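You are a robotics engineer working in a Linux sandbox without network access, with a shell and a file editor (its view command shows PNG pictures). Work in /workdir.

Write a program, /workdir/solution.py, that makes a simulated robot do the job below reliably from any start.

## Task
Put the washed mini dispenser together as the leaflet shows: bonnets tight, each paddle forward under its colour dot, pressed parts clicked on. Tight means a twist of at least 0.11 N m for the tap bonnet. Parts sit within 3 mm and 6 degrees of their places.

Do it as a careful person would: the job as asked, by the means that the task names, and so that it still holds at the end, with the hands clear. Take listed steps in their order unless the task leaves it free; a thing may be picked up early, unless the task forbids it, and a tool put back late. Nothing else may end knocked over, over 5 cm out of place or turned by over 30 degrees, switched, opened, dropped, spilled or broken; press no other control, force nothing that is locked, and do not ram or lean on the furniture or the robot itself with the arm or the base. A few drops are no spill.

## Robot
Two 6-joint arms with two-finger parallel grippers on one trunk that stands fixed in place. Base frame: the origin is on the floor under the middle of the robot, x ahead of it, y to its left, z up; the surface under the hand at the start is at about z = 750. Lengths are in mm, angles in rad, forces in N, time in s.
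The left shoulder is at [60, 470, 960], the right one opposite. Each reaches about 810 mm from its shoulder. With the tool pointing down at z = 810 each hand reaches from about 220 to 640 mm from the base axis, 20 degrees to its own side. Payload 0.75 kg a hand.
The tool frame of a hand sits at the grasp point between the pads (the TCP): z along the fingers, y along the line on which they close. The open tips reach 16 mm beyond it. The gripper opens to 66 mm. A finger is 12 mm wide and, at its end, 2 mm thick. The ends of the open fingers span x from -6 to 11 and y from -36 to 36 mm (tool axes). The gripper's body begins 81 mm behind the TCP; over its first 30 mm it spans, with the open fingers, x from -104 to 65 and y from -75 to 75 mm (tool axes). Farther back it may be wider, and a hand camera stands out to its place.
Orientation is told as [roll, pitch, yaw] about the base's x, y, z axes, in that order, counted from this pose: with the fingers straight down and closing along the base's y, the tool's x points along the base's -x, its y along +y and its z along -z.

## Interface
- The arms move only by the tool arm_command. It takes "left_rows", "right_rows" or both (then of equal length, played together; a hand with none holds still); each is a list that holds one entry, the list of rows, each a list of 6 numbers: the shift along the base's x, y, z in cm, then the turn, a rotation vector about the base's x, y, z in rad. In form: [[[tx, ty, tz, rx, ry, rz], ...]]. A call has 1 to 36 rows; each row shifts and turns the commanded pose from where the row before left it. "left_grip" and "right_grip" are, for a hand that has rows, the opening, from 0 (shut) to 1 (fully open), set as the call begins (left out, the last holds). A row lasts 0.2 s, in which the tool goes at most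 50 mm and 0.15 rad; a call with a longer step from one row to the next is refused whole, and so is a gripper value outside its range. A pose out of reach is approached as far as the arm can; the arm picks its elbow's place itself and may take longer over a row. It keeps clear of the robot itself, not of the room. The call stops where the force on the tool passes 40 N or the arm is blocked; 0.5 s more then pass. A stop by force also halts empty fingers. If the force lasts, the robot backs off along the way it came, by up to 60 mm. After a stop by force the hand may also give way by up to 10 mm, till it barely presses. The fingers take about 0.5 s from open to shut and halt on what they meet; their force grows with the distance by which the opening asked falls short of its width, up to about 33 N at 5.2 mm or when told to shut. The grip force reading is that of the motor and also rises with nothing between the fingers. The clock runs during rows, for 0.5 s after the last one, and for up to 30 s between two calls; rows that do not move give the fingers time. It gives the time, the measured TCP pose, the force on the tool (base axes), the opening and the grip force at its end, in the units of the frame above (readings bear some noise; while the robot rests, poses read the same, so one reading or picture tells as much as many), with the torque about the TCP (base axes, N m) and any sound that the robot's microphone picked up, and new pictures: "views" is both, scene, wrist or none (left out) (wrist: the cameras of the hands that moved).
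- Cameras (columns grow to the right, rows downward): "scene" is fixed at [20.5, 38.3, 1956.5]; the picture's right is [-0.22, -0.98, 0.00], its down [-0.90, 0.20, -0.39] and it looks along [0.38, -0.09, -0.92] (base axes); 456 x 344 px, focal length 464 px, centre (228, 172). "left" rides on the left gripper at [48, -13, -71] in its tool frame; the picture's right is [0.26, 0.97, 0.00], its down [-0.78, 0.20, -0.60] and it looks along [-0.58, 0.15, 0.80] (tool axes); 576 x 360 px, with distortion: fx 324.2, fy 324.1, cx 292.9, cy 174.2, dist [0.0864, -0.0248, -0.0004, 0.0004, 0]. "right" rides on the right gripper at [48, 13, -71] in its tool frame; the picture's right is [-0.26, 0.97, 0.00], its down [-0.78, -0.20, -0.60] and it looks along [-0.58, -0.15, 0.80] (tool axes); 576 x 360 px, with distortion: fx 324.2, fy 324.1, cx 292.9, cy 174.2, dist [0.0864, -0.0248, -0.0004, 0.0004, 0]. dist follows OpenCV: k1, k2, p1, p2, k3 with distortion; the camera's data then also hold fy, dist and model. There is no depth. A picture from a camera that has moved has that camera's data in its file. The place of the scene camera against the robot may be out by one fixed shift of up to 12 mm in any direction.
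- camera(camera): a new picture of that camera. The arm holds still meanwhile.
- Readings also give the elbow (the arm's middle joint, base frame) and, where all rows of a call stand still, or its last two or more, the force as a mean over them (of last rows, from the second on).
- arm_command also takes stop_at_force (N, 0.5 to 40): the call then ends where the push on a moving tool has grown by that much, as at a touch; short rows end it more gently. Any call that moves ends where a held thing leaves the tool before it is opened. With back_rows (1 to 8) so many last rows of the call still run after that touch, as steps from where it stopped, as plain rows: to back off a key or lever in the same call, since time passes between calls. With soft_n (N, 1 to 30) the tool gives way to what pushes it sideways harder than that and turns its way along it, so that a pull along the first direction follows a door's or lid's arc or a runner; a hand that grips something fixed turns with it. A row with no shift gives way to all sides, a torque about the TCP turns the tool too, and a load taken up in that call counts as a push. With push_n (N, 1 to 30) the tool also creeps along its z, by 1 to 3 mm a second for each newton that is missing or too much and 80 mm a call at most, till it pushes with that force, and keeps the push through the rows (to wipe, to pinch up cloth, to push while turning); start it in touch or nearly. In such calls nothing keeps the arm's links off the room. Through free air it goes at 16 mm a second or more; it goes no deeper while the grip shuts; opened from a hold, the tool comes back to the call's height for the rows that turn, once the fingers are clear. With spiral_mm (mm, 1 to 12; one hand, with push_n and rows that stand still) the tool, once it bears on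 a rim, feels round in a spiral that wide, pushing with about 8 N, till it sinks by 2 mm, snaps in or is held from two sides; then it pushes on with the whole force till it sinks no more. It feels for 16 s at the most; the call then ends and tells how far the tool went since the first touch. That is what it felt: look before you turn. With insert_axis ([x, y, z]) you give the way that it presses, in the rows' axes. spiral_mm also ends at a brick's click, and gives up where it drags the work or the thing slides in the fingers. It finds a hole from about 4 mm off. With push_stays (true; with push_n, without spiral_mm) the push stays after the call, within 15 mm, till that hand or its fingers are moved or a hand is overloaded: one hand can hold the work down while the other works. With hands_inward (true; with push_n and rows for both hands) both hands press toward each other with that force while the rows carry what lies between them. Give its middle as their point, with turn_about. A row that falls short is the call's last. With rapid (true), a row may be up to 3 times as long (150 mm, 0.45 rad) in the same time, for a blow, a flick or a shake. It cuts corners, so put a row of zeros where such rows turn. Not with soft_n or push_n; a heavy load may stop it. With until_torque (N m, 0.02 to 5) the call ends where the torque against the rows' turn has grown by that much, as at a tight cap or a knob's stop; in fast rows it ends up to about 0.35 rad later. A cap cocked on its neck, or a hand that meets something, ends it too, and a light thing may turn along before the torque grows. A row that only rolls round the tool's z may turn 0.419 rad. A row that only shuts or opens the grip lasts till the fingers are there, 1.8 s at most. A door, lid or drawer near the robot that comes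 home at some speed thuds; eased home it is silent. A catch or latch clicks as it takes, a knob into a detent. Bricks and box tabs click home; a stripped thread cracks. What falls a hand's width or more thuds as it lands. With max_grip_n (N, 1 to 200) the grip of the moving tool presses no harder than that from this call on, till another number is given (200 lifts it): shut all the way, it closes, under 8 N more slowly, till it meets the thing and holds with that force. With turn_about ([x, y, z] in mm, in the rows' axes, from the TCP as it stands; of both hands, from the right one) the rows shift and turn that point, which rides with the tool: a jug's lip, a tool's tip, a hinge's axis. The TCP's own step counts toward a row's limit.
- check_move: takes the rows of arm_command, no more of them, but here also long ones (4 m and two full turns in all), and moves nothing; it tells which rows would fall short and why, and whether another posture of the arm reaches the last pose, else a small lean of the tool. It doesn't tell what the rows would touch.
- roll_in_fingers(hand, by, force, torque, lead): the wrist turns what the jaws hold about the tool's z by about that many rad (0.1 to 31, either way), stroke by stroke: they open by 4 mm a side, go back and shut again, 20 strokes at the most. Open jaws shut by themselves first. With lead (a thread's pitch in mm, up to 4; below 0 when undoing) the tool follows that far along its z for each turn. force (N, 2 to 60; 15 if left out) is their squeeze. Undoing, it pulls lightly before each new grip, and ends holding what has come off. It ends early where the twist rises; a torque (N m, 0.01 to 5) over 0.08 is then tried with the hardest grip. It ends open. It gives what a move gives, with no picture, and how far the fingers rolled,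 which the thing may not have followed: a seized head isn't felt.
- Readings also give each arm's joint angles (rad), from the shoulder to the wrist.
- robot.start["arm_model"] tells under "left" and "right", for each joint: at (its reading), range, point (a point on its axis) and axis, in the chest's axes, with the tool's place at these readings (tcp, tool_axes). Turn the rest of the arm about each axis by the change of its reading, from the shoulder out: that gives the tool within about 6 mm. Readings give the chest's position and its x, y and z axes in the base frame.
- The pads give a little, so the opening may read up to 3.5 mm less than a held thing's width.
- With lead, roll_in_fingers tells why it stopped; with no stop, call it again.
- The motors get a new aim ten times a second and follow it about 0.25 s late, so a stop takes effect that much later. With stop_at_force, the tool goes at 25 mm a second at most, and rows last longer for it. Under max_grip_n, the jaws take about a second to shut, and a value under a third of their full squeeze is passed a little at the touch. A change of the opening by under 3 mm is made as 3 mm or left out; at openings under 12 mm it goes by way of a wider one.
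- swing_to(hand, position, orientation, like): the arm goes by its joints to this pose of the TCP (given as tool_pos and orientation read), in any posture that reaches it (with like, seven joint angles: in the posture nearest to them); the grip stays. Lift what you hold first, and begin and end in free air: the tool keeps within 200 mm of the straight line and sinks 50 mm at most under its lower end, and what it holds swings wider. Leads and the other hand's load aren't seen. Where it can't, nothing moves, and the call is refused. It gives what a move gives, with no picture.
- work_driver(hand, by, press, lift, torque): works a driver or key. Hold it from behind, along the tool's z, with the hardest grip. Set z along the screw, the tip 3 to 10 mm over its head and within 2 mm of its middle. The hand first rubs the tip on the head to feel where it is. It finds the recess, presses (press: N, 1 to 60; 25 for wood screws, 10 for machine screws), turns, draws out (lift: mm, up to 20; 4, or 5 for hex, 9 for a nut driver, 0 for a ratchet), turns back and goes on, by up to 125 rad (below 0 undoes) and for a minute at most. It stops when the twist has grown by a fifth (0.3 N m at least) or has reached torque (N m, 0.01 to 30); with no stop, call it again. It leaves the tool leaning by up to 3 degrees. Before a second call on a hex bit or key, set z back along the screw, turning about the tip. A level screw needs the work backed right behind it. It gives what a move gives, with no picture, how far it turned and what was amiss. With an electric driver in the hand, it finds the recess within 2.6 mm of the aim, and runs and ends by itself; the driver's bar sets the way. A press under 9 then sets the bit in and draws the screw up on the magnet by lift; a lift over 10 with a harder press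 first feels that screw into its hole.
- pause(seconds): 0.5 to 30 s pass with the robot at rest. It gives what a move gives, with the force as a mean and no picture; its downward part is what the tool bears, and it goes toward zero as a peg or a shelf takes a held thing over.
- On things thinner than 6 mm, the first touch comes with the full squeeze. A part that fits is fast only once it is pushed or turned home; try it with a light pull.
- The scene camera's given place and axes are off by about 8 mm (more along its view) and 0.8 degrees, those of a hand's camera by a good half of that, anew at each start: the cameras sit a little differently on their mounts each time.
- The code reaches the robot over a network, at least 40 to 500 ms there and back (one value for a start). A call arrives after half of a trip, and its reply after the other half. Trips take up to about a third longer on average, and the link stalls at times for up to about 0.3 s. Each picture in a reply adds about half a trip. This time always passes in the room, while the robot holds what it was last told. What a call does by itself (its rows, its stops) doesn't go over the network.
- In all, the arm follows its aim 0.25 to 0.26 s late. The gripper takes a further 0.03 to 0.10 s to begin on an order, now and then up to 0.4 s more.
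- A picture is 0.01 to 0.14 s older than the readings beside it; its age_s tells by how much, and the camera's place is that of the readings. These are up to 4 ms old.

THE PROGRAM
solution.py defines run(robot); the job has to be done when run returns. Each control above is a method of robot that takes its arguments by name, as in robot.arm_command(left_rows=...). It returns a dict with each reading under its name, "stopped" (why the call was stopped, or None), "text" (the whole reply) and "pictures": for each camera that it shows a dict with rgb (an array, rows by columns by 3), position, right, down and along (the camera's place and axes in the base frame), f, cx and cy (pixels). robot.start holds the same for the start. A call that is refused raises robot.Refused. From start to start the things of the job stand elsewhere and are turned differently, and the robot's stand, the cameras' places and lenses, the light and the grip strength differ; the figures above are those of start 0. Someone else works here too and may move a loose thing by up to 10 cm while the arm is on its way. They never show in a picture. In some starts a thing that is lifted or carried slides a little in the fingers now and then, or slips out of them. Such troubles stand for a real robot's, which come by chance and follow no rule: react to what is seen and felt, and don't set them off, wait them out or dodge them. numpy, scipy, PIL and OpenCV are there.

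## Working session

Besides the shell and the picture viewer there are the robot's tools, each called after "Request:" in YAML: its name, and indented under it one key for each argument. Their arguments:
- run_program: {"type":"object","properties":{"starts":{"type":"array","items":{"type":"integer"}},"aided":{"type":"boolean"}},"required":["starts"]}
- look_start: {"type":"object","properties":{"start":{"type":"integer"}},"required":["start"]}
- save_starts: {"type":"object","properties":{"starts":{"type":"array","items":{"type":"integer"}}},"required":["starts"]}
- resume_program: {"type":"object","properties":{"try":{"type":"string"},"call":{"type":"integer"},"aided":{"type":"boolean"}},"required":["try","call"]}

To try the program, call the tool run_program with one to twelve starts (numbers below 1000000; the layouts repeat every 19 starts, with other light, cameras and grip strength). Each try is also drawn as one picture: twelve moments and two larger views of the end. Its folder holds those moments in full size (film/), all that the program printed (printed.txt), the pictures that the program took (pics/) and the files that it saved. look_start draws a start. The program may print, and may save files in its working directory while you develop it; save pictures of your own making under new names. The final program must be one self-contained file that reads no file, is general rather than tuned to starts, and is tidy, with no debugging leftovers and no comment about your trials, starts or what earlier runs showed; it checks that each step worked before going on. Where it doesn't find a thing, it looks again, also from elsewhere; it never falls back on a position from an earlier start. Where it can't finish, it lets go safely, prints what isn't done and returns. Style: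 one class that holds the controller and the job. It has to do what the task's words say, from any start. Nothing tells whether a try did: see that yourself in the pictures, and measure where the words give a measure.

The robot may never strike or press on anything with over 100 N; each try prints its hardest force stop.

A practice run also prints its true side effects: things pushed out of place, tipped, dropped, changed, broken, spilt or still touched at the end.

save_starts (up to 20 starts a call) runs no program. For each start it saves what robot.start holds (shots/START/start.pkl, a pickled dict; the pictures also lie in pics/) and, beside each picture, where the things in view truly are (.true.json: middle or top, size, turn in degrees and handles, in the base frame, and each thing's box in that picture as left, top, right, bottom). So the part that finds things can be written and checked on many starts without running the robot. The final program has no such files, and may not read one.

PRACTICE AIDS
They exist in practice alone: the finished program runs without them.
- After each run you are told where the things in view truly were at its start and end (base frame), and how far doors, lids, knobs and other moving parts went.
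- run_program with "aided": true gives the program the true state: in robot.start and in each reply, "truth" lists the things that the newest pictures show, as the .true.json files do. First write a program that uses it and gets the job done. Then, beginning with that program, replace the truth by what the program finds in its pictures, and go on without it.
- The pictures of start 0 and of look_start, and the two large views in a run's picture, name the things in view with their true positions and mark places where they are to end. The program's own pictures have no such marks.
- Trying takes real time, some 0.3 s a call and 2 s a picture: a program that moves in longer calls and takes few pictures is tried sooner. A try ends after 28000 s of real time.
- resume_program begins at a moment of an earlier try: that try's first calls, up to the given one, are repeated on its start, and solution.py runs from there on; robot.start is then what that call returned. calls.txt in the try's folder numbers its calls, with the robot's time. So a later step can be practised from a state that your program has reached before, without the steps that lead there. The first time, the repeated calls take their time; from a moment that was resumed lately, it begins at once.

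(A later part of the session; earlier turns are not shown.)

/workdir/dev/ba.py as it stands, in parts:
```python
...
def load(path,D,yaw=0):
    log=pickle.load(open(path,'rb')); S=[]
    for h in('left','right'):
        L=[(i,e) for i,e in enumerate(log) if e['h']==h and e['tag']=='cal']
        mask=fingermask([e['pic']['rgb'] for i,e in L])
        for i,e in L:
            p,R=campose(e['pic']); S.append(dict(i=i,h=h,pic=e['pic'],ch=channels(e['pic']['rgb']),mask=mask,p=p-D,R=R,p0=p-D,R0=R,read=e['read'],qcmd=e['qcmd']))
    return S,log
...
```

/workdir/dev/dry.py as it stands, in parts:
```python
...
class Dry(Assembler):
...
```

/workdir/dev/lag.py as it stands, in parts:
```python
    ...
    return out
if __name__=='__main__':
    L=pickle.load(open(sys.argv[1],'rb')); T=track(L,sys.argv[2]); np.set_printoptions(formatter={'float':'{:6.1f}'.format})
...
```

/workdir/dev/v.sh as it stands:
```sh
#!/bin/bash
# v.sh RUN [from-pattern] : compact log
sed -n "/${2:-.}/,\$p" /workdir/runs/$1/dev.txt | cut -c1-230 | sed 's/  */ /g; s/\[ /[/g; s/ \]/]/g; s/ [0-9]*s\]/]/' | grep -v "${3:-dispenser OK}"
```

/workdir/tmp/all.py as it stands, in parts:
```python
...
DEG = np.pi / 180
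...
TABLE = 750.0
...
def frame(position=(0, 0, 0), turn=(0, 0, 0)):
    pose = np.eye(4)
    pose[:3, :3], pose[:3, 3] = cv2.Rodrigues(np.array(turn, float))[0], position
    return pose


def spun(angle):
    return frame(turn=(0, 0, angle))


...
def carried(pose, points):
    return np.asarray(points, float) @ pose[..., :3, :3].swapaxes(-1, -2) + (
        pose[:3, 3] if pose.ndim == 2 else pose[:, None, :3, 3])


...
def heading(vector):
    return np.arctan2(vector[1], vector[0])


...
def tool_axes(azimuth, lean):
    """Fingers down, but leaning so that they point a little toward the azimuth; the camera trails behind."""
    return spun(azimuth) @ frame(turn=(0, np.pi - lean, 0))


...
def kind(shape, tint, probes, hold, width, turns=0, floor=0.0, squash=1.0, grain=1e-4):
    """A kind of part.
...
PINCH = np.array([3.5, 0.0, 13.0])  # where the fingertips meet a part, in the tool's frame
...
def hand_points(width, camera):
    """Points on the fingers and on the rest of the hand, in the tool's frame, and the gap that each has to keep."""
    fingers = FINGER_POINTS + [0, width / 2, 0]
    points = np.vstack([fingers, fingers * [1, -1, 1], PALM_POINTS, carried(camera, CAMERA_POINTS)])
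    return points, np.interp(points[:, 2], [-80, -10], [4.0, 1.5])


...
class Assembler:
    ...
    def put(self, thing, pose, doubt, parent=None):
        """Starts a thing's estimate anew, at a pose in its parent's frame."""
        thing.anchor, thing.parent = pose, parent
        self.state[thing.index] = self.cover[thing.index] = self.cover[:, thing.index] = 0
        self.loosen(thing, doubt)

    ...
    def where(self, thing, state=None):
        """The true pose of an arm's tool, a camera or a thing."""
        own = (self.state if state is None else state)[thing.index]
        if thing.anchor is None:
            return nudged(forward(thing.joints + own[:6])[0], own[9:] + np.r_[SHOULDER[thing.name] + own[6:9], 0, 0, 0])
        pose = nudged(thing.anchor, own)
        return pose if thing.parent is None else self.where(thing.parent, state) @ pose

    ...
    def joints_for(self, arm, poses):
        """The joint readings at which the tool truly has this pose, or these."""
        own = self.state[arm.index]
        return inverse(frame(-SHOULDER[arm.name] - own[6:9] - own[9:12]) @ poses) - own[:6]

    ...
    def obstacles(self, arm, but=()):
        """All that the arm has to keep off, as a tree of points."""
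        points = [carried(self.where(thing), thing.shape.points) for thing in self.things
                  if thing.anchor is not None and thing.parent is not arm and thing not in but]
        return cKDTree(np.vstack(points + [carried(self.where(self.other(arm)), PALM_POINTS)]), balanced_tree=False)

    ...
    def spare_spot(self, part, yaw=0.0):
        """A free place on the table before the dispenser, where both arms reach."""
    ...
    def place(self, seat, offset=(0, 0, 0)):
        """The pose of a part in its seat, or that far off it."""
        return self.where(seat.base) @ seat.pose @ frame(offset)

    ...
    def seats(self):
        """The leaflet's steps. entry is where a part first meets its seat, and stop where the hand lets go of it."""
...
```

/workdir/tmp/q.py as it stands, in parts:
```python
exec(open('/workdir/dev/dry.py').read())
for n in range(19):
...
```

```bash
cd /workdir; dev/v.sh 029_start3 . "dispenser OK\|route\|NO None" | cut -c1-210
```

```text
[271] STEP 5 grille
[271] plan right grille None
[271] plan right grille lean 25 here 1.8 there -0.7 q [1.16 0.84 1.21 -0.53 1.02 1.47]
[271] plan right grille lean 25 here 0.7 there -0.7 q [1.16 0.84 1.21 -0.53 1.02 1.47]
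[271] plan right grille lean 25 here -2.9 there -0.7 q [1.16 0.84 1.21 -0.53 1.02 1.47]
[271] plan right grille None
[271] plan left grille None
[271] plan right grille lean 0 here 3.6 there 2.6 q [1.08 0.8 1.31 -0.02 1.06 -2.01]
[273] pic 0 right grille OK share 0.89 n 310 surprise 1.6 step [-0.52 -0.7 -0.02 0.03 0.1 -0.02]
[277] at grasp [0.02 0.35 0.13 -0.22 0.33 0.81]
[278] width 6.8 33.0
[280] pic 1 right grille OK share 0.68 n 212 surprise 2.3 step [-0.51 -2.13 -0.8 0.87 -0.48 0.42]
[280] pic 1 right grille OK share 0.69 n 214 surprise 1.8 step [-0.15 -2.57 -0.11 1.31 -1.49 0.04]
[280] pic 1 right grille OK share 0.93 n 211 surprise 2.0 step [-0.84 -6.15 1.79 15.46 -3.23 -1.76]
[280] spin merit 1.2882171989494993
[282] set F [-2.1 -3.6 2.4] w 6.8 q3 1.48 lag [0. 20. -0. -6. -8. 0.] part [-1.23 -1.55 3.33 -0.18 -0.02 -0.2] Tz -0.08 <[293.0, -23.0, 761.0] yaw -94.0 tilt 0 z [753.0, 768.0]> 
[283] set F [-3. -4.1 10.1] w 6.8 q3 1.48 lag [-6. 30. 2. 7. -9. -5.] part [-0.32 0.12 0.19 0.19 -0.25 -0.04] Tz -0.14 <[293.0, -21.0, 757.0] yaw -94.0 tilt 0 z [750.0, 764.0]> 
[287] pic 2 right grille OK share 0.83 n 295 surprise 0.5 step [-0.23 -0.87 0.47 0.52 0.33 -0.05]
[287] plan right grille lean 25 here 0.1 there -0.8 q [1.16 0.84 1.21 -0.53 1.02 1.47]
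[289] pic 3 right grille OK share 0.88 n 292 surprise 1.4 step [-0.57 0.32 0.21 -0.22 -0. 0.02]
[293] at grasp [-0.43 0.46 0.25 0.38 0.13 0.85]
[294] width 6.8 33.2
[296] pic 4 right grille OK share 0.96 n 209 surprise 0.4 step [-0.01 0.3 0.04 -0.21 -0.12 0.06]
[296] spin merit -0.5860494944170135
[298] pic 5 right pan OK share 0.92 n 139 surprise 2.0 step [-0.53 -0.07 0.36 0.22 -0.44 0.02]
[298] pic 5 right grille OK share 0.96 n 212 surprise 0.8 step [-0.02 -0.01 0.07 -0. -0.12 0.05]
[298] seen F [-3.3 -8.4 0.6] w 6.8 q3 1.19 lag [-2. 22. -11. 0. 8. -4.] part [-0.6 -0.1 29.74 -0.88 -0.89 -0.61] Tz 0.05 <[376.0, 4.0, 813.0] yaw -95.0 tilt 2 z [805.0, 822.0]> 
[301] pic 6 right pan OK share 0.95 n 143 surprise 1.8 step [0.07 -0.56 -0.37 0.13 0.05 -0.09]
[301] pic 6 right grille OK share 0.94 n 210 surprise 0.9 step [-0.03 -0.07 0.01 -0.01 -0.11 0.11]
[301] seen F [-0.2 1. 2.2] w 6.8 q3 1.18 lag [0. 22. 2. -3. 0. -4.] part [-0.22 0.6 11.22 -0.29 -0.53 -0.73] Tz -0.08 <[376.0, 5.0, 795.0] yaw -95.0 tilt 1 z [787.0, 803.0]> 
[304] settled F [-3.2 -8.5 0.2] w 6.8 q3 1.18 lag [-0. 9. 2. -4. -6. -0.] part [-0.55 -0.35 7.71 -0.13 0.07 -0.31] Tz 0.02 <[376.0, 4.0, 791.0] yaw -95.0 tilt 1 z [784.0, 799.0]> 
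[305] lower 8 0 F [-2.3 -4. 2.6] w 6.8 q3 1.18 lag [0. 22. -0. -1. -1. -4.] part [-0.2 0.17 -0.17 -0.2 0.17 -0.01] Tz -0.03 <[377.0, 5.0, 783.0] yaw -94.0 tilt 1 z [776.0, 791.0]> 
[309] pic 7 right grille OK share 0.85 n 248 surprise 1.2 step [-0. 0.1 1.91 -0.86 0.23 0.27]
[309] let go [0.96 -0.33 -0.73 -0.44 -0.1 -0.18] <[377.0, 4.0, 783.0] yaw -95.0 tilt 0 z [776.0, 790.0]>
[309] misfit grille [0.96 -0.33 -0.73 -0.44 -0.1 -0.18] <[377.0, 4.0, 783.0] yaw -95.0 tilt 0 z [776.0, 790.0]> <[466.0, -3.0, 870.0] yaw -94.0 tilt 0 z [750.0, 989.0]>
[309] CHECKPOINT done 5 grille 309
[309] STEP 6 plunger
[309] plan right plunger lean 28 here 1.9 there 3.8 q [1.03 0.61 1.09 -0.05 0.97 0.06]
[312] pic 8 right plunger OK share 0.91 n 66 surprise 2.2 step [-1.29 0.15 0.59 -0.34 -0. -0.11]
[315] at grasp [0.33 0.39 0.49 -0.23 -0.18 -0.09]
[316] width 2.7 32.4
[318] pic 9 right plunger OK share 0.88 n 95 surprise 1.0 step [-0.02 -0.48 0.59 -0.43 0.42 0.52]
[318] spin merit 3.7107275949145437
[320] pic 10 right plunger OK share 0.97 n 97 surprise 1.8 step [-0.07 -0.35 0.26 0.22 -0.35 -0.32]
[320] seen F [1.3 2.5 4.3] w 2.7 q3 1.04 lag [0. 20. 8. -3. 3. -1.] part [-0.13 1.21 40.27 -1.18 -1.9 -0.1] Tz 0.01 <[379.0, 52.0, 968.0] yaw -169.0 tilt 2 z [942.0, 994.0]> 
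[323] pic 11 right plunger OK share 0.95 n 96 surprise 0.6 step [-0.04 -0.05 -0.05 0.14 -0.18 -0.11]
[323] seen F [-1.4 -1.1 2.1] w 2.7 q3 1.06 lag [-0. 21. -2. -0. 0. -0.] part [-0.73 -0.37 20.62 -0.33 -0.44 0.16] Tz 0.01 <[378.0, 51.0, 949.0] yaw -169.0 tilt 0 z [923.0, 975.0]> 
[324] settled F [-4.7 -7.4 -0.4] w 2.7 q3 1.06 lag [-0. 18. -1. -0. -4. -0.] part [-0.58 -0.13 17.83 -0.25 -0.29 0.17] Tz -0.01 <[379.0, 51.0, 946.0] yaw -169.0 tilt 0 z [920.0, 972.0]> 
[325] lower 8 0 F [-4.9 -7.7 -0.7] w 2.7 q3 1.06 lag [0. 17. -2. 0. 3. 0.] part [-0.25 0.56 6.94 0.03 0.28 -0.17] Tz 0.01 <[379.0, 52.0, 935.0] yaw -169.0 tilt 1 z [909.0, 961.0]> 
[326] lower 8 0.0 F [-3.7 -3.7 0.4] w 2.7 q3 1.07 lag [0. 23. -7. -4. 10. 0.] part [-1.09 0.9 -0.97 0.42 0.53 -0.18] Tz -0.01 <[379.0, 52.0, 926.0] yaw -169.0 tilt 1 z [900.0, 953.0]> 
[330] pic 12 right plunger OK share 0.98 n 63 surprise 1.2 step [-0.34 0.77 -2. -0.66 0.09 -0.03]
[330] let go [-1.47 -0.31 0.15 -0.46 -0.49 -0.17] <[379.0, 52.0, 926.0] yaw -169.0 tilt 0 z [900.0, 952.0]>
[330] misfit plunger [-1.47 -0.31 0.15 -0.46 -0.49 -0.17] <[379.0, 52.0, 926.0] yaw -169.0 tilt 0 z [900.0, 952.0]> <[466.0, -3.0, 870.0] yaw -94.0 tilt 0 z [750.0, 989.0]>
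[330] CHECKPOINT done 6 plunger 330
[330] STEP 7 plunger
[330] plan right plunger lean 8 here 3.5 there 3.9 q [0.94 0.55 1.13 -0.02 1.35 -0.05]
[332] pic 13 right plunger OK share 0.95 n 84 surprise 0.6 step [0.01 0.05 -0.04 -0.12 0.1 0.09]
[336] at grasp [0.18 0.18 0.69 -0.01 -0.03 0.09]
[337] width 2.7 32.8
[339] pic 14 right plunger OK share 0.94 n 71 surprise 0.9 step [0.04 -0.4 0.56 -0.07 -0.39 0.17]
[339] spin merit 3.946074118021915
[341] pic 15 right plunger OK share 0.93 n 70 surprise 1.3 step [-0.08 -0.36 0.59 0.12 0.1 0.]
[341] seen F [-4.7 -5.5 -1.2] w 2.7 q3 1.09 lag [1. 23. -14. 1. 3. -2.] part [-0.37 -0.29 39.78 -1.39 -2.29 0.12] Tz 0.06 <[371.0, -46.0, 968.0] yaw -78.0 tilt 2 z [941.0, 994.0]> 
[344] pic 16 right plunger OK share 0.97 n 71 surprise 0.6 step [-0.02 -0.16 0.28 0.34 0.16 -0.13]
[344] seen F [-2.3 -2.7 0.6] w 2.7 q3 1.09 lag [2. 19. 1. -2. -1. -0.] part [-0.05 0.12 20.99 -0.07 -0.4 -0.04] Tz 0.02 <[372.0, -45.0, 949.0] yaw -78.0 tilt 1 z [923.0, 976.0]> 
[344] settled F [-2.3 -2.7 0.6] w 2.7 q3 1.09 lag [2. 19. 1. -2. -1. -0.] part [-0.05 0.12 20.99 -0.07 -0.4 -0.04] Tz 0.02 <[372.0, -45.0, 949.0] yaw -78.0 tilt 1 z [923.0, 976.0]> 
[345] lower 8 0 F [0.9 2. 2.8] w 2.7 q3 1.09 lag [0. 24. -1. 0. 3. 0.] part [0.01 0.1 14.42 0.24 0.08 -0.05] Tz -0.02 <[372.0, -45.0, 942.0] yaw -78.0 tilt 0 z [916.0, 968.0]> 
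[346] lower 8 0.0 F [-6.9 -8.6 -2.] w 2.7 q3 1.08 lag [1. 17. 3. -3. -1. 2.] part [-0.32 -0.11 5.34 0.89 0.81 0.] Tz -0.01 <[372.0, -45.0, 933.0] yaw -78.0 tilt 1 z [907.0, 959.0]> 
[347] lower 8 0.0 F [-1.2 -0.7 2.9] w 2.7 q3 1.08 lag [0. 22. 0. 0. -0. 0.] part [0.28 0.73 0.72 0.98 0.96 -0.] Tz 0.0 <[373.0, -44.0, 928.0] yaw -78.0 tilt 1 z [902.0, 955.0]> 
[351] pic 17 right spike OK share 0.92 n 106 surprise 2.0 step [-1.06 -0.42 0.08 0.24 0.06 0.1]
[351] pic 17 right plunger OK share 0.96 n 51 surprise 1.0 step [-0.05 -0.02 1.01 0.18 -0.04 -0.]
[351] pic 17 right plunger OK share 0.92 n 62 surprise 1.4 step [-0.05 -1.41 -1.42 -0.85 -0.09 -0.13]
[351] let go [-0.64 0.27 1.21 -0.71 -0.5 -0.] <[372.0, -44.0, 926.0] yaw -78.0 tilt 0 z [900.0, 952.0]>
[351] misfit plunger [-0.64 0.27 1.21 -0.71 -0.5 -0.] <[372.0, -44.0, 926.0] yaw -78.0 tilt 0 z [900.0, 952.0]> <[466.0, -3.0, 870.0] yaw -94.0 tilt 0 z [750.0, 989.0]>
[351] CHECKPOINT done 7 plunger 351
[351] STEP 8 spring
[351] plan right spring lean 28 here 1.8 there 3.9 q [1.03 0.62 1.1 -0.05 0.96 0.05]
[353] pic 18 right spring OK share 0.83 n 63 surprise 2.8 step [-0.9 -1.1 -0.23 -0.64 0.02 -0.17]
[356] at grasp [0.24 0.71 1.22 -0. -0.17 0.11]
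[357] width 13.5 9.1
[359] pic 19 right spring OK share 0.78 n 50 surprise 2.7 step [0.27 -0.48 0.86 6.84 -1.05 -0.46]
[359] pic 19 right spring OK share 0.84 n 45 surprise 3.4 step [-0.14 -0.6 4.77 -1.64 1.55 2.45]
[359] pic 19 right spring OK share 0.89 n 45 surprise 3.0 step [-0.6 -1.37 7.71 8.43 -1.81 -1.37]
[359] spin merit 3.5939111755679836
[361] pic 20 right spring OK share 0.87 n 45 surprise 0.8 step [0.03 0.09 0.08 -0.64 -0.93 0.03]
[361] seen F [-3.8 -7.5 -1.6] w 13.5 q3 1.27 lag [2. 19. -6. 1. -2. -3.] part [0.3 0.45 62.24 -1.78 -2.55 0.05] Tz 0.0 <[374.0, 46.0, 989.0] yaw -154.0 tilt 9 z [979.0, 1000.0]> 
[364] pic 21 right spring OK share 0.89 n 45 surprise 0.9 step [0. 0.01 0.18 -0.55 0.33 0.06]
[364] seen F [-2. -3.3 1.7] w 13.5 q3 1.26 lag [0. 17. -1. -1. 2. 0.] part [0.04 0.07 40.86 -0.71 -0.98 0.09] Tz 0.0 <[375.0, 46.0, 969.0] yaw -153.0 tilt 7 z [959.0, 979.0]> 
[364] settled F [-2. -3.3 1.7] w 13.5 q3 1.26 lag [0. 17. -1. -1. 2. 0.] part [0.04 0.07 40.86 -0.71 -0.98 0.09] Tz 0.0 <[375.0, 46.0, 969.0] yaw -153.0 tilt 7 z [959.0, 979.0]> 
[365] lower 8 0 F [-1.7 -4. 1.8] w 13.5 q3 1.26 lag [0. 20. -0. 7. 4. -4.] part [1.39 0.13 32.83 -0.68 -0.34 -0.03] Tz 0.03 <[376.0, 46.0, 960.0] yaw -153.0 tilt 6 z [950.0, 970.0]> 
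[366] lower 8 0.0 F [-2.2 -4. 2.7] w 13.5 q3 1.26 lag [0. 25. 0. -0. 8. 0.] part [0.35 1. 28.2 -0.13 -0.25 -0.12] Tz 0.0 <[375.0, 47.0, 956.0] yaw -153.0 tilt 6 z [946.0, 966.0]> 
[367] lower 8 0.0 F [-0.9 -3.1 4.5] w 13.5 q3 1.26 lag [0. 29. 0. 0. 7. 0.] part [0.42 1.11 25.9 -0.05 -0.1 -0.12] Tz 0.0 <[375.0, 47.0, 954.0] yaw -153.0 tilt 6 z [944.0, 964.0]> 
[368] lower 8 0.0 F [-5.3 -8.2 1.7] w 13.2 q3 1.26 lag [0. 19. 2. 3. 2. 0.] part [0.5 0.2 17.55 0.25 0.84 -0.08] Tz 0.02 <[376.0, 47.0, 949.0] yaw -155.0 tilt 52 z [936.0, 961.0]> 
[369] lower 8 0.0 F [-2.8 -5.3 5.1] w 13.2 q3 1.26 lag [0. 29. 0. 0. 5. 0.] part [0.91 0.94 15.11 0.25 0.84 -0.08] Tz -0.02 <[377.0, 48.0, 947.0] yaw -158.0 tilt 63 z [935.0, 959.0]> 
[370] lower 8 0.0 F [-4.5 -6.7 2.3] w 13.2 q3 1.26 lag [0. 27. 0. 4. 6. -1.] part [1.34 0.36 12.55 0.21 1.19 -0.08] Tz 0.06 <[377.0, 47.0, 945.0] yaw -164.0 tilt 70 z [934.0, 957.0]> 
[371] lower 8 0.0 F [-3.4 -6.4 3.1] w 13.2 q3 1.26 lag [0. 26. 0. 7. 4. 0.] part [1.15 -0.01 11.71 0.29 1.34 -0.08] Tz 0.01 <[377.0, 47.0, 945.0] yaw -169.0 tilt 73 z [934.0, 956.0]> 
[372] lower 8 2.5 F [1.3 2. 2.6] w 13.2 q3 1.26 lag [0. 29. 3. -2. 5. 0.] part [0.05 1.08 9.63 0.77 1.16 0.17] Tz -0.03 <[376.0, 48.0, 943.0] yaw -178.0 tilt 78 z [932.0, 953.0]> 
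[376] pic 22 right spring OK share 0.83 n 42 surprise 3.7 step [-1.4 9.09 -2.39 -0.18 0.02 -0.03]
[376] let go [2.42 -0.62 14.32 -0.15 -0.12 0.16] <[374.0, 45.0, 926.0] yaw 179.0 tilt 78 z [916.0, 937.0]>
[376] misfit spring [2.42 -0.62 14.32 -0.15 -0.12 0.16] <[374.0, 45.0, 926.0] yaw 179.0 tilt 78 z [916.0, 937.0]> <[466.0, -3.0, 870.0] yaw -94.0 tilt 0 z [750.0, 989.0]>
[376] plan right spring lean 28 here 3.8 there 3.9 q [1.03 0.61 1.11 -0.05 0.96 0.05]
[378] pic 23 right spring OK share 0.61 n 38 surprise 0.5 step [0.17 0.1 0.03 0.24 0. 0.08]
[381] at grasp [-0.52 0.1 1.39 0.31 -0.18 0.15]
[382] width 4.6 5.2
[384] plan right spring lean 25 here 1.6 there 3.3 q [1.03 0.65 1.02 -0.05 1.05 0.05]
[386] pic 24 right spring OK share 0.86 n 63 surprise 1.9 step [-0.62 -1.02 0.58 0.08 -0.68 -1.22]
[386] pic 24 right bonnet OK share 0.97 n 112 surprise 2.5 step [0.73 -0.42 0.16 -0.07 0.23 0.1]
[386] pic 24 right bonnet OK share 0.99 n 99 surprise 0.8 step [0.07 0.16 -0.26 -0.05 0.08 0.08]
[386] pic 24 right red paddle OK share 0.98 n 59 surprise 2.2 step [0.08 0.25 -0.09 -0.05 0.47 1.9]
[390] at grasp [0.23 -0.5 1.37 -0.95 -0.48 0.65]
[391] width 13.5 10.0
[393] pic 25 right spring OK share 0.81 n 47 surprise 1.0 step [-0.09 -0.54 0.08 -0.39 1.01 1.36]
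[393] spin merit 2.324760638978694
[395] pic 26 right spring OK share 0.66 n 47 surprise 1.7 step [0.03 0.19 0.36 0.94 -0.4 -0.33]
[395] pic 26 right spring OK share 0.83 n 48 surprise 1.5 step [-0.04 0.02 0.54 2.22 -1.19 -1.42]
[395] pic 26 right spring OK share 0.81 n 48 surprise 2.7 step [0.54 -0.2 8.36 -1.24 -0.16 0.48]
[395] seen F [-7.5 -12.9 -5.] w 13.5 q3 0.90 lag [-2. 18. -3. 0. -2. -3.] part [0.3 1.6 61.53 -0.57 0.69 -0.12] Tz -0.01 <[379.0, 52.0, 987.0] yaw -3.0 tilt 3 z [978.0, 997.0]> 
[398] pic 27 right spring OK share 0.66 n 47 surprise 0.6 step [-0.05 -0.06 -0.1 0.24 -0.34 -0.14]
[398] pic 27 right spring OK share 0.62 n 48 surprise 1.8 step [0.34 -0.09 2.54 -1.18 0.52 0.57]
[398] pic 27 right spring OK share 0.86 n 49 surprise 2.9 step [0.5 -0.56 8.74 -2.54 1.21 1.17]
[398] seen F [-1.1 -1.8 1.8] w 13.5 q3 1.03 lag [1. 22. -4. -2. 4. 1.] part [4.01 5.92 37.46 -0.96 -3.87 0.02] Tz -0.01 <[379.0, 50.0, 967.0] yaw -3.0 tilt 4 z [958.0, 977.0]> 
[400] pic 28 right spring OK share 0.84 n 50 surprise 0.6 step [-0. 0.04 0.25 -0.18 0.17 -0.26]
[400] seen F [-0.2 -1. -5.6] w 13.5 q3 0.96 lag [2. -18. -5. 3. -0. 3.] part [-0.03 -1.01 64.98 -1.71 -2.4 -0.14] Tz 0.08 <[373.0, 44.0, 995.0] yaw -3.0 tilt 3 z [986.0, 1005.0]> 
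[403] pic 29 right plunger OK share 0.64 n 72 surprise 2.0 step [0.16 -0.33 0.47 0.21 -0.11 -0.14]
[403] pic 29 right spring OK share 0.83 n 47 surprise 0.7 step [-0.06 -0.02 -0.01 0.08 0.45 -0.33]
[403] seen F [0.7 2.7 2.7] w 13.5 q3 0.95 lag [-0. 22. -2. -0. 2. 0.] part [0.09 -0.61 42.85 -0.21 -0.53 0.08] Tz -0.01 <[374.0, 45.0, 973.0] yaw -3.0 tilt 2 z [964.0, 982.0]> 
[406] settled F [-3.9 -8.9 -2.4] w 13.5 q3 0.94 lag [0. 9. 2. 0. -6. -0.] part [-0.57 -0.25 41.09 0.07 -0.41 0.07] Tz 0.02 <[373.0, 45.0, 971.0] yaw -3.0 tilt 1 z [962.0, 980.0]> 
[407] lower 8 0 F [-2.1 -5.2 0.6] w 13.2 q3 0.95 lag [0. 21. -4. 0. 2. 0.] part [-0.79 -0.72 31.18 0.47 0.42 0.08] Tz 0.0 <[373.0, 46.0, 962.0] yaw 11.0 tilt 2 z [953.0, 971.0]> 
[408] lower 8 0.0 F [-0.7 0. 3.4] w 13.2 q3 0.95 lag [0. 22. -0. -1. -0. 0.] part [-0.42 0.53 23.22 0.69 0.76 0.1] Tz -0.01 <[374.0, 44.0, 927.0] yaw 174.0 tilt 80 z [917.0, 937.0]> 
[409] lower 8 0.0 F [-4.3 -5.7 0.4] w 13.2 q3 0.95 lag [0. 21. -1. 0. -2. 0.] part [0.12 -0.85 14.18 0.86 1.76 0.1] Tz 0.03 <[374.0, 44.0, 927.0] yaw 174.0 tilt 80 z [917.0, 937.0]> 
[410] lower 8 0.0 F [-2.6 -2.9 4.2] w 13.2 q3 0.95 lag [0. 30. 0. 0. 3. 0.] part [0.91 0.84 13.1 0.71 1.46 0.13] Tz 0.01 <[374.0, 44.0, 927.0] yaw 171.0 tilt 82 z [917.0, 936.0]> 
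[411] lower 8 2.5 F [-1.1 -0.6 7.6] w 13.2 q3 0.95 lag [-0. 32. 6. 0. 5. 0.] part [0.9 0.76 11.56 0.8 1.67 0.12] Tz -0.03 <[374.0, 44.0, 927.0] yaw 160.0 tilt 85 z [917.0, 936.0]> 
[412] lower 8 5.0 F [-4.6 -7.8 4.9] w 13.2 q3 0.95 lag [-0. 39. 1. 1. 14. 2.] part [0.85 0.67 9.47 0.79 1.75 -0.12] Tz 0.03 <[374.0, 44.0, 927.0] yaw 163.0 tilt 84 z [917.0, 936.0]> 
[416] pic 30 right spring OK share 0.81 n 58 surprise 2.1 step [-0.65 2.38 -1.6 -3.05 -0.7 -1.54]
[416] let go [1.52 0.25 13.1 -3.33 -1. -0.08] <[374.0, 44.0, 927.0] yaw 175.0 tilt 80 z [917.0, 937.0]>
[416] misfit spring [1.52 0.25 13.1 -3.33 -1. -0.08] <[374.0, 44.0, 927.0] yaw 175.0 tilt 80 z [917.0, 937.0]> <[466.0, -3.0, 870.0] yaw -94.0 tilt 0 z [750.0, 989.0]>
[416] FAILED 8
```

View /workdir/runs/029_start3/film.png

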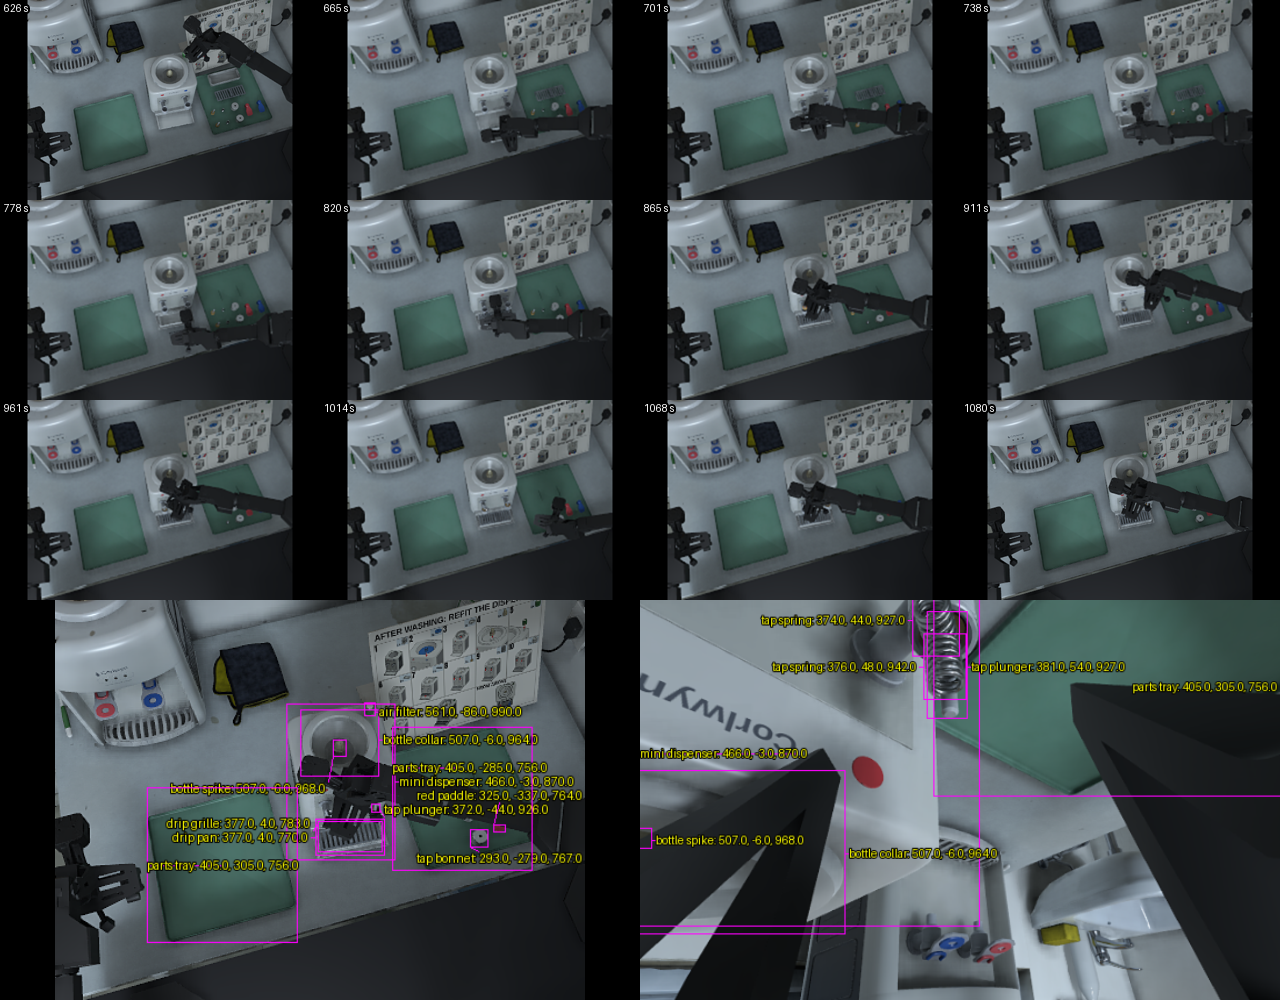

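```bash
cd /workdir; cat dev/s3.py; sed -n 12,40p dev/load.py; python3 dev/s3.py 029_start3 18,19,20,21,24,25,26,27,28 3 spring
```

```text
# s3.py RUN idx,idx,... [cols] [zoomname] : pictures with the fitted models drawn
exec(open('/workdir/dev/load.py').read())
log=pickle.load(open(f'/workdir/runs/{sys.argv[1]}/log.pkl','rb')); P=log['pics']
idx=[int(a) for a in sys.argv[2].split(',')] if ':' not in sys.argv[2] else list(range(*[int(a) for a in sys.argv[2].split(':')]))
cols=int(sys.argv[3]) if len(sys.argv)>3 else 2
zn=sys.argv[4] if len(sys.argv)>4 else None
DM=dispenser_model(); L=[]; lab=[]
for i in idx:
    p=P[i]; v=prepare(p['pic'])
    items=[(KINDS[n].pinched if T[2,3]<135 and n=='plunger' else KINDS[n].shape if n in KINDS else DM,T,()) for n,ok,T in p['fits'] if n!='fingers']
    if zn:
        for n,ok,T in p['fits']:
            if n==zn: L+=[zoom(v,KINDS[n].shape,T,size=300,pad=1.5,show=False),zoom(v,KINDS[n].shape,T,size=300,pad=1.5)]; lab+=[f"{i} n{p['n']}",ok]; break
    else: L.append(overlay(v,items,scale=1 if len(idx)>2 else 1.5)); lab.append(f"{i} n{p['n']}")
tile(L,cols,labels=lab)
    if box is None: box=(0,0,576,360)
    x0,y0,x1,y1=[int(v) for v in box]; x0=max(x0,0);y0=max(y0,0)
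    im=im[y0:y1,x0:x1]
    if gain: im=255*np.clip(im/np.percentile(im,99.7),0,1)**0.85
    fr=view.free[y0:y1,x0:x1]; im[(fr==0)&(cv2.dilate(fr,np.ones((3,3)))>0)]=(255,160,0)
    im=cv2.resize(im.astype(np.uint8),None,fx=scale,fy=scale,interpolation=cv2.INTER_CUBIC)
    for sh,T,bl in items:
        P,_=outline(view,sh,T,bl,count=900,spacing=max(7/scale,1.2))
        for u in project(view,P): cv2.circle(im,np.int32(((u-[x0,y0]+.5)*scale-.5)*16),13,(255,0,255),-1,cv2.LINE_AA,4)
    return np.ascontiguousarray(im[::-1,::-1]) if rot else im
def zoom(view,sh,T,bl=(),size=380,pad=1.25,show=True):
    u=project(view,carried(T,sh.points)); c=(u.min(0)+u.max(0))/2; h=max((u.max(0)-u.min(0)).max()/2*pad,14)
    return overlay(view,[(sh,T,bl)] if show else [],(*(c-h),*(c+h)),size/(2*h))
def tile(L,cols,out='/workdir/tmp/a.png',labels=None):
    h=max(i.shape[0] for i in L); w=max(i.shape[1] for i in L)
    S=np.zeros(((len(L)+cols-1)//cols*h,cols*w,3),np.uint8)
    for i,im in enumerate(L):
        S[i//cols*h:i//cols*h+im.shape[0],i%cols*w:i%cols*w+im.shape[1]]=im
        if labels: cv2.putText(S,str(labels[i]),(i%cols*w+4,i//cols*h+16),0,0.5,(255,255,0),1)
    cv2.imwrite(out,S[...,::-1])
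```

```bash
cd /workdir; python3 dev/s3.py 029_start3 19,20,21,25,26,27 4 spring
```

```text
(no output)
```

View /workdir/tmp/a.png

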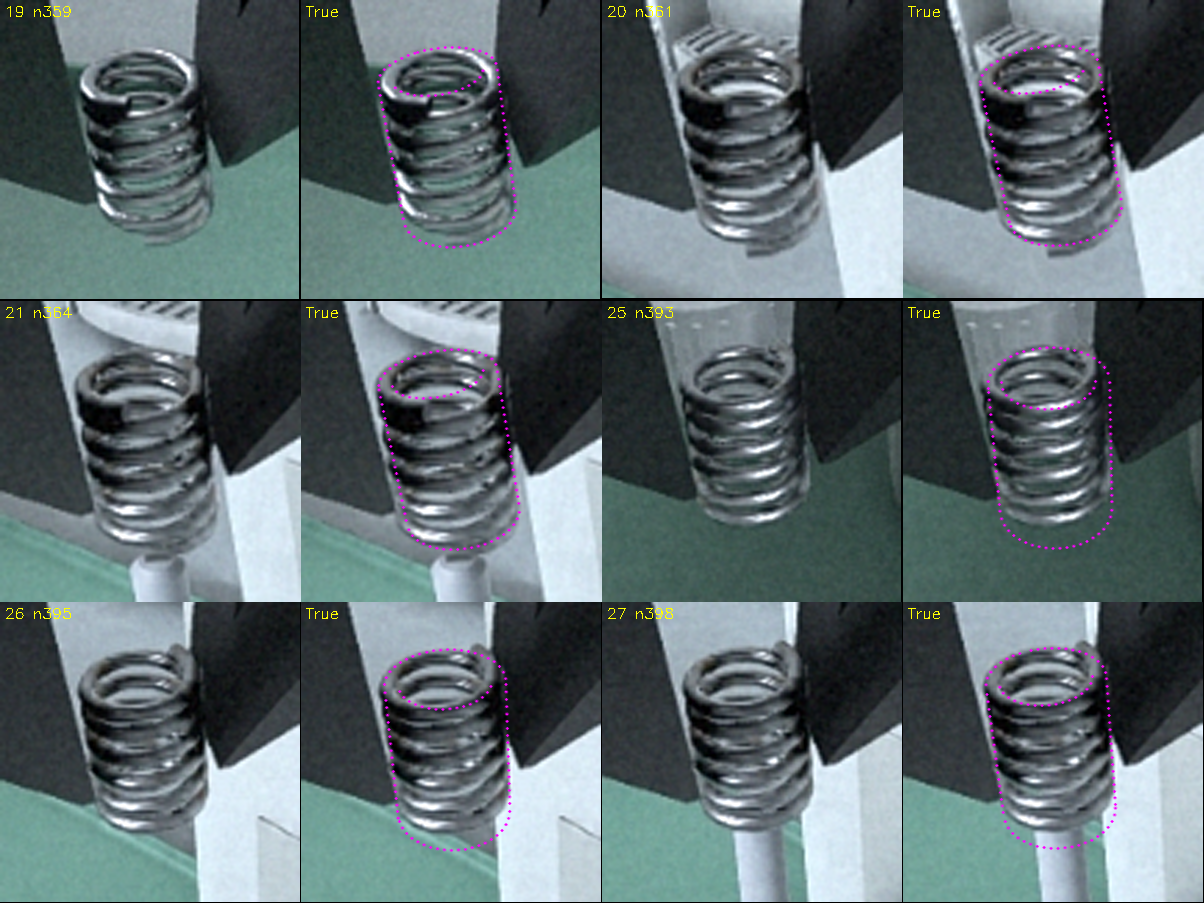

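```bash
cd /workdir; python3 - <<'E'
import pickle,numpy as np
log=pickle.load(open('runs/029_start3/log.pkl','rb'))
for i in (18,24):
    for t in log['pics'][i]['truth']:
        if 'spring' in t['name']: print(i,t)
E
python3 dev/s3.py 029_start3 18,24,22,23 4 spring; tail -qn1 tmp/dry/*.txt; grep -c . tmp/dry/*.txt | head -3
```

```text
18 {'name': 'tap spring', 'centre': [293.0, -223.0, 763.0], 'size': [14.0, 14.0, 18.0], 'yaw': -90.0, 'tilt': 0, 'foot_top_z': [754.0, 772.0]}
18 {'name': 'tap spring', 'centre': [355.0, -223.0, 763.0], 'size': [14.0, 14.0, 18.0], 'yaw': -90.0, 'tilt': 0, 'foot_top_z': [754.0, 772.0]}
24 {'name': 'tap spring', 'centre': [293.0, -223.0, 763.0], 'size': [14.0, 14.0, 18.0], 'yaw': -90.0, 'tilt': 0, 'foot_top_z': [754.0, 772.0]}
total 504 4660 42.14689922332764
total 485 4443 35.51194524765015
total 316 2262 45.389389753341675
total 299 2098 44.462563276290894
total 561 5142 47.63799858093262
total 481 4335 42.3324716091156
total 504 4637 41.66305184364319
total 297 2044 40.259225606918335
total 319 2284 48.54173994064331
total 316 2256 44.68841576576233
total 508 4679 42.71564435958862
total 317 2305 42.91369962692261
total 316 2258 48.01245665550232
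total 492 4410 35.68516516685486
total 299 2069 41.29952311515808
total 550 5124 44.92736053466797
total 298 2075 42.304555892944336
tmp/dry/0.txt:239
tmp/dry/1.txt:228
tmp/dry/10.txt:203
```

View /workdir/tmp/a.png

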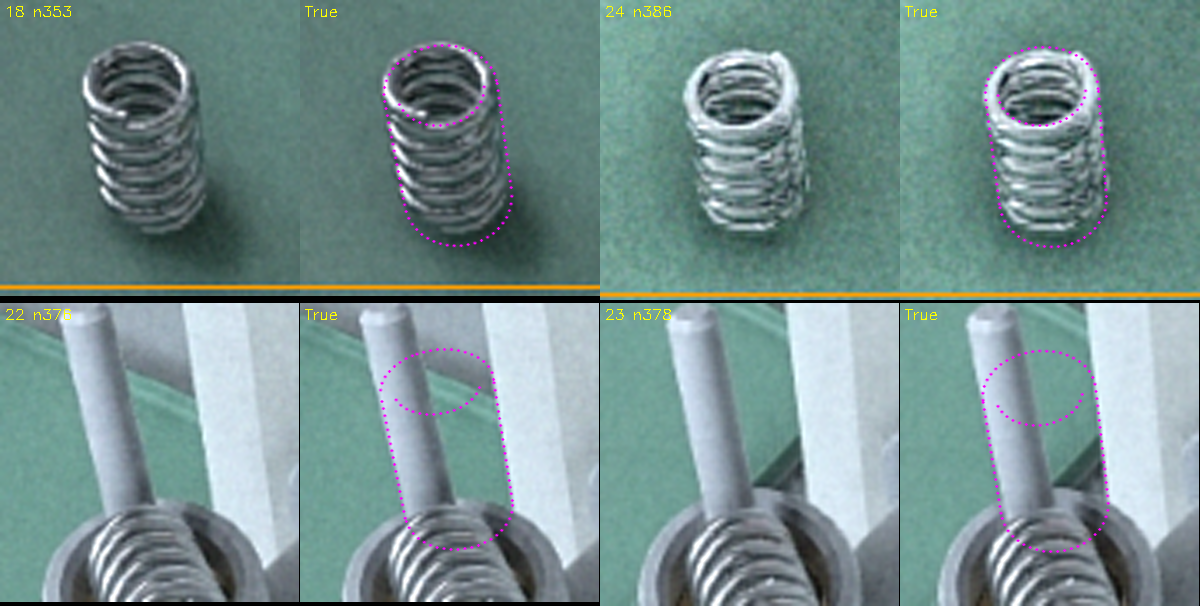

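```bash
cd /workdir; for f in tmp/dry/*.txt; do echo $f $(grep -m1 "FAILED\|FINISHED" $f); done | tr '\n' ';'; echo; cat > dev/d6.py <<'E'
exec(open('/workdir/dev/dry.py').read())
def setup(n):
    j=Dry(n); j.put(j.dispenser,j.D,np.ones(6)); j.put(j.surroundings,j.D,np.ones(6))
    for p in j.parts[4:]: j.put(p,j.seen[p.number],np.ones(6))
    j.left.joints=j.joints_for(j.left, frame((300,450,1080))@tool_axes(0,0.2))
    return j
def why(j,arm,tool,width,tree):
    q=j.joints_for(arm,tool); P,g=hand_points(width,arm.camera.anchor); P=carried(tool,P)
    return f"q {q} obst {(tree.query(P)[0]-g).min():.1f} table {(P[:,2]-TABLE-g).min():.1f} trunk {(P[:,0]+np.maximum(P[:,2]-800,0)-198-g).min():.1f}"
if __name__=='__main__':
  for n in sys.argv[1:]:
    j=setup(int(n)); S=j.seats(); pan,gr=j.parts[4],j.parts[5]; j.put(pan,S[4].pose,np.ones(6),j.dispenser)
    tree=j.obstacles(j.right,[gr]); print('==',n,j.D[:3,3],heading(j.D[:2,0])/DEG,'grille',j.where(gr)[:3,3],heading(j.where(gr)[:2,0])/DEG)
    g=frame(gr.kind.hold)@tool_axes(0,28*DEG)@frame(-PINCH)
    print(' dest',why(j,j.right,j.place(S[5])@g,14,tree))
    print(' tray',why(j,j.right,j.where(gr)@g,24,tree)); print(' tray far',why(j,j.right,j.where(gr)@spun(np.pi)@g,24,tree))
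    for yaw in (0,20):
        sp=j.spare_spot(gr,yaw*DEG); print(' spot',sp[:3,3],(inv(j.D)@sp)[:2,3],why(j,j.right,sp@g,24,tree))
E
python3 dev/d6.py 0 2 3 7 10 12 13 15 16 18
```

```text
tmp/dry/0.txt FINISHED;tmp/dry/1.txt FINISHED;tmp/dry/10.txt FAILED 5;tmp/dry/11.txt FAILED 5;tmp/dry/12.txt FINISHED;tmp/dry/13.txt FINISHED;tmp/dry/14.txt FINISHED;tmp/dry/15.txt FAILED 5;tmp/dry/16.txt FAILED 5;tmp/dry/17.txt FAILED 5;tmp/dry/18.txt FINISHED;tmp/dry/2.txt FAILED 5;tmp/dry/3.txt FAILED 5;tmp/dry/4.txt FINISHED;tmp/dry/5.txt FAILED 5;tmp/dry/6.txt FINISHED;tmp/dry/9.txt FAILED 5;
== 0 [501. -90. 750.] 0.0 grille [ 477. -385.  762.] 0.0
 dest q [ 1.01  0.61  1.66 -0.66  0.71  1.48] obst 5.3 table 29.6 trunk 136.6
 tray q [ 0.27  0.35  2.24 -1.01  0.15  1.24] obst 23.8 table 15.6 trunk 187.8
 tray far q [ 0.16  0.88  1.18  0.07  1.57 -3.  ] obst 63.0 table 15.6 trunk 286.3
 spot [306. -20. 750.] [-195.   70.] q [ 1.28  0.71  1.56 -0.66  0.83  1.72] obst 51.8 table 3.6 trunk 4.8
 spot [306. -20. 750.] [-195.   70.] q [ 1.24  0.63  1.73 -0.73  0.58  1.47] obst 46.2 table 3.6 trunk 8.7
== 2 [471.   5. 750.] -2.0 grille [ 439. -285.  762.] -4.0
 dest q [ 1.16  0.82  1.23 -0.56  0.97  1.49] obst 5.3 table 29.6 trunk 105.7
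 tray q [ 0.62  0.38  2.19 -1.03  0.36  1.63] obst 24.4 table 15.6 trunk 149.3
 tray far q [ 0.35  0.83  1.27  0.19  1.49 -2.78] obst 63.5 table 15.6 trunk 247.3
 spot [300.06 -19.05 750.  ] [-170.  -30.] q [ 1.29  0.72  1.55 -0.65  0.86  1.76] obst 27.4 table 3.6 trunk -2.1
 spot [290.06 -18.7  750.  ] [-180.  -30.] q [ 1.28  0.63  1.74 -0.73  0.62  1.54] obst 30.9 table 3.6 trunk -9.5
== 3 [466.  -3. 750.] -4.0 grille [ 427. -285.  762.] 0.0
 dest q [ 1.17  0.81  1.25 -0.56  0.98  1.53] obst 5.3 table 29.6 trunk 102.0
 tray q [ 0.63  0.35  2.24 -1.11  0.31  1.65] obst 23.8 table 15.6 trunk 137.1
 tray far q [ 0.37  0.81  1.32  0.17  1.47 -2.83] obst 63.0 table 15.6 trunk 236.3
 spot [300.01 -11.44 750.  ] [-165.  -20.] q [ 1.3   0.75  1.49 -0.63  0.9   1.77] obst 22.0 table 3.6 trunk -1.0
 spot [284.35 -20.37 750.  ] [-180.  -30.] q [ 1.3   0.63  1.74 -0.73  0.64  1.59] obst 30.9 table 3.6 trunk -15.6
== 7 [459. -53. 750.] 3.0 grille [ 434. -338.  762.] -3.0
 dest q [ 1.12  0.61  1.65 -0.65  0.74  1.52] obst 5.3 table 29.6 trunk 93.7
 tray q [ 0.48  0.31  2.31 -1.24  0.26  1.71] obst 23.4 table 15.6 trunk 144.8
 tray far q [ 0.25  0.77  1.39  0.14  1.45 -2.89] obst 62.4 table 15.6 trunk 242.5
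 spot [297.13 -21.43 750.  ] [-160.   40.] q [ 1.29  0.69  1.61 -0.67  0.79  1.71] obst 17.4 table 3.6 trunk -5.1
 spot [276.63 -12.49 750.  ] [-180.   50.] q [ 1.3   0.62  1.76 -0.74  0.57  1.5 ] obst 31.3 table 3.6 trunk -20.6
== 10 [459.   1. 750.] 4.0 grille [ 427. -283.  762.] 1.0
 dest q [ 1.16  0.74  1.4  -0.59  0.85  1.45] obst 5.3 table 29.6 trunk 94.6
 tray q [ 0.63  0.35  2.24 -1.11  0.3   1.64] obst 23.9 table 15.6 trunk 137.8
 tray far q [ 0.38  0.81  1.31  0.17  1.48 -2.84] obst 62.9 table 15.6 trunk 236.0
 spot [300.09 -20.14 750.  ] [-160.  -10.] q [ 1.29  0.69  1.61 -0.68  0.78  1.69] obst 19.2 table 3.6 trunk -1.3
 spot [280.14 -21.53 750.  ] [-180.  -10.] q [ 1.28  0.59  1.8  -0.77  0.54  1.49] obst 37.3 table 3.6 trunk -15.7
== 12 [557.  -5. 750.] 3.0 grille [ 527. -285.  762.] 0.0
 dest q [ 0.99  0.88  1.11 -0.5   0.9   1.21] obst 5.3 table 29.6 trunk 190.0
 tray q [ 0.48  0.52  1.89 -0.67  0.36  1.06] obst 23.8 table 15.6 trunk 235.4
 tray far q [ 0.31  1.36  0.2   0.16  2.04 -2.79] obst 63.0 table 15.6 trunk 336.3
 spot [362.27 -15.21 750.  ] [-195.    0.] q [ 1.17  0.76  1.47 -0.63  0.79  1.54] obst 55.5 table 3.6 trunk 58.4
 spot [362.27 -15.21 750.  ] [-195.    0.] q [ 1.12  0.68  1.63 -0.64  0.54  1.22] obst 55.3 table 3.6 trunk 63.5
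== 13 [ 510. -156.  750.] -3.0 grille [ 477. -435.  762.] 0.0
 dest q [ 0.91  0.51  1.85 -0.73  0.62  1.54] obst 5.3 table 29.6 trunk 145.5
 tray q [ 0.11  0.33  2.27 -0.83  0.07  0.92] obst 23.8 table 15.6 trunk 186.9
 tray far q [ 0.07  0.86  1.22  0.03  1.55 -3.08] obst 63.0 table 15.6 trunk 286.3
 spot [320.5  -45.93 750.  ] [-195.  100.] q [ 1.24  0.68  1.64 -0.68  0.8   1.76] obst 56.9 table 3.6 trunk 19.1
 spot [320.5  -45.93 750.  ] [-195.  100.] q [ 1.2   0.6   1.8  -0.77  0.56  1.52] obst 57.3 table 3.6 trunk 20.6
== 15 [ 463. -161.  750.] 5.0 grille [ 436. -453.  762.] -3.0
 dest q [ 0.96  0.39  2.08 -0.86  0.5   1.6 ] obst 5.3 table 29.6 trunk 96.6
 tray q [ 0.09  0.26  2.43 -1.98  0.07  2.11] obst 24.3 table 15.6 trunk 145.4
 tray far q [ 0.02  0.73  1.47  0.04  1.43 -3.08] obst 63.4 table 15.6 trunk 244.5
 spot [294.89 -75.33 750.  ] [-160.  100.] q [ 1.26  0.56  1.88 -0.78  0.66  1.79] obst 26.1 table 3.6 trunk -8.6
 spot [279.95 -76.63 750.  ] [-175.  100.] q [ 1.24  0.48  2.04 -0.94  0.43  1.63] obst 41.6 table 3.6 trunk -17.5
== 16 [451. -40. 750.] 0.0 grille [ 433. -327.  762.] -1.0
 dest q [ 1.15  0.66  1.56 -0.63  0.82  1.57] obst 5.3 table 29.6 trunk 86.2
 tray q [ 0.51  0.32  2.3  -1.22  0.25  1.68] obst 23.8 table 15.6 trunk 143.6
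 tray far q [ 0.28  0.78  1.37  0.14  1.46 -2.89] obst 63.0 table 15.6 trunk 242.0
 spot [291. -20. 750.] [-160.   20.] q [ 1.31  0.7   1.59 -0.66  0.84  1.76] obst 16.9 table 3.6 trunk -10.6
 spot [271. -20. 750.] [-180.   20.] q [ 1.32  0.61  1.78 -0.76  0.6   1.57] obst 41.9 table 3.6 trunk -26.8
== 18 [500. -40. 750.] 0.0 grille [ 473. -348.  762.] 5.0
 dest q [ 1.06  0.72  1.44 -0.59  0.82  1.44] obst 5.3 table 29.6 trunk 132.9
 tray q [ 0.36  0.36  2.22 -0.95  0.15  1.18] obst 23.5 table 15.6 trunk 180.8
 tray far q [ 0.25  0.9   1.14  0.07  1.59 -3.  ] obst 62.7 table 15.6 trunk 281.0
 spot [305. -20. 750.] [-195.   20.] q [ 1.28  0.71  1.57 -0.66  0.83  1.72] obst 51.8 table 3.6 trunk 1.1
 spot [305. -20. 750.] [-195.   20.] q [ 1.24  0.63  1.74 -0.73  0.58  1.47] obst 56.1 table 3.6 trunk 5.1
```

```bash
cd /workdir; cat dev/t13.py dev/ed.py; grep -l "slid\|slip" runs/*/dev.txt | tail; grep -h ">>" runs/02*/dev.txt | sed 's/^\[[^]]*\]//' | cut -c1-110 | sed 's/[0-9.]\+/N/g' | sort | uniq -c | sort -rn | head -20
```

```text
# re-match logged pictures of a part from a perturbed guess
exec(open('/workdir/dev/load.py').read())
log=pickle.load(open(f'runs/{sys.argv[1]}/log.pkl','rb')); name=sys.argv[2]; rng=np.random.default_rng(1)
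for i,p in enumerate(log['pics']):
    F=[f for f in p['fits'] if f[0]==name and f[1]]
    if not F: continue
    T=F[-1][2]; v=prepare(p['pic']); into=inv(p['cam'])@p['tool']
    for side in (1,-1):
        c=carried(into,finger(p['width'],side,0.8).faces).reshape(-1,3); cv2.fillConvexPoly(v.free,cv2.convexHull(project(v,c[c[:,2]>3]).astype(np.int32)),0)
    held=p['width']<45
    if not held: continue
    ax=np.kron(np.eye(2),into[:3,:3]); sd=np.r_[1.5,.3,1.5,np.array([1,3,1])*DEG]; doubt=ax@np.diag(sd**2)@ax.T
    tr=[t for t in p['truth'] or [] if name in t['name']]; out=[]; t0=time.time()
    for k in range(4):
        g=nudged(T,ax@(sd*rng.normal(size=6))*(k>0)); f=match(v,KINDS[name].pinched,g,doubt)
        W=p['cam']@nudged(g,f.step); out.append(f"{f.share:.2f} tilt {np.arccos(W[2,2])/DEG:4.1f} z {W[2,3]:.1f}")
    print(i,*out,sep=' | ',end=' '); print('true',[(t['tilt'],t['foot_top_z']) for t in tr],f'{(time.time()-t0)/4:.2f}s')
def edit(f,*pairs):
    f='/workdir/'+f; s=open(f).read()
    for a,b in pairs:
        assert a in s,(f,a)
        s=s.replace(a,b)
    open(f,'w').write(s)
def between(f,a,b,new):
    f='/workdir/'+f; s=open(f).read(); i=s.index(a); k=s.index(b,i) if b else len(s)
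    open(f,'w').write(s[:i]+new+s[k:])
runs/026_start3/dev.txt
runs/027_start3/dev.txt
      8     >> stopped in row N (right hand): the force on the tool passed its limit at N N (the readings are from af
      6     >> heard: snap
      1     >> right hand out of reach, approached as far as the arm can: row N (row N: the arm would meet the robot's
      1     >> heard: pop
```

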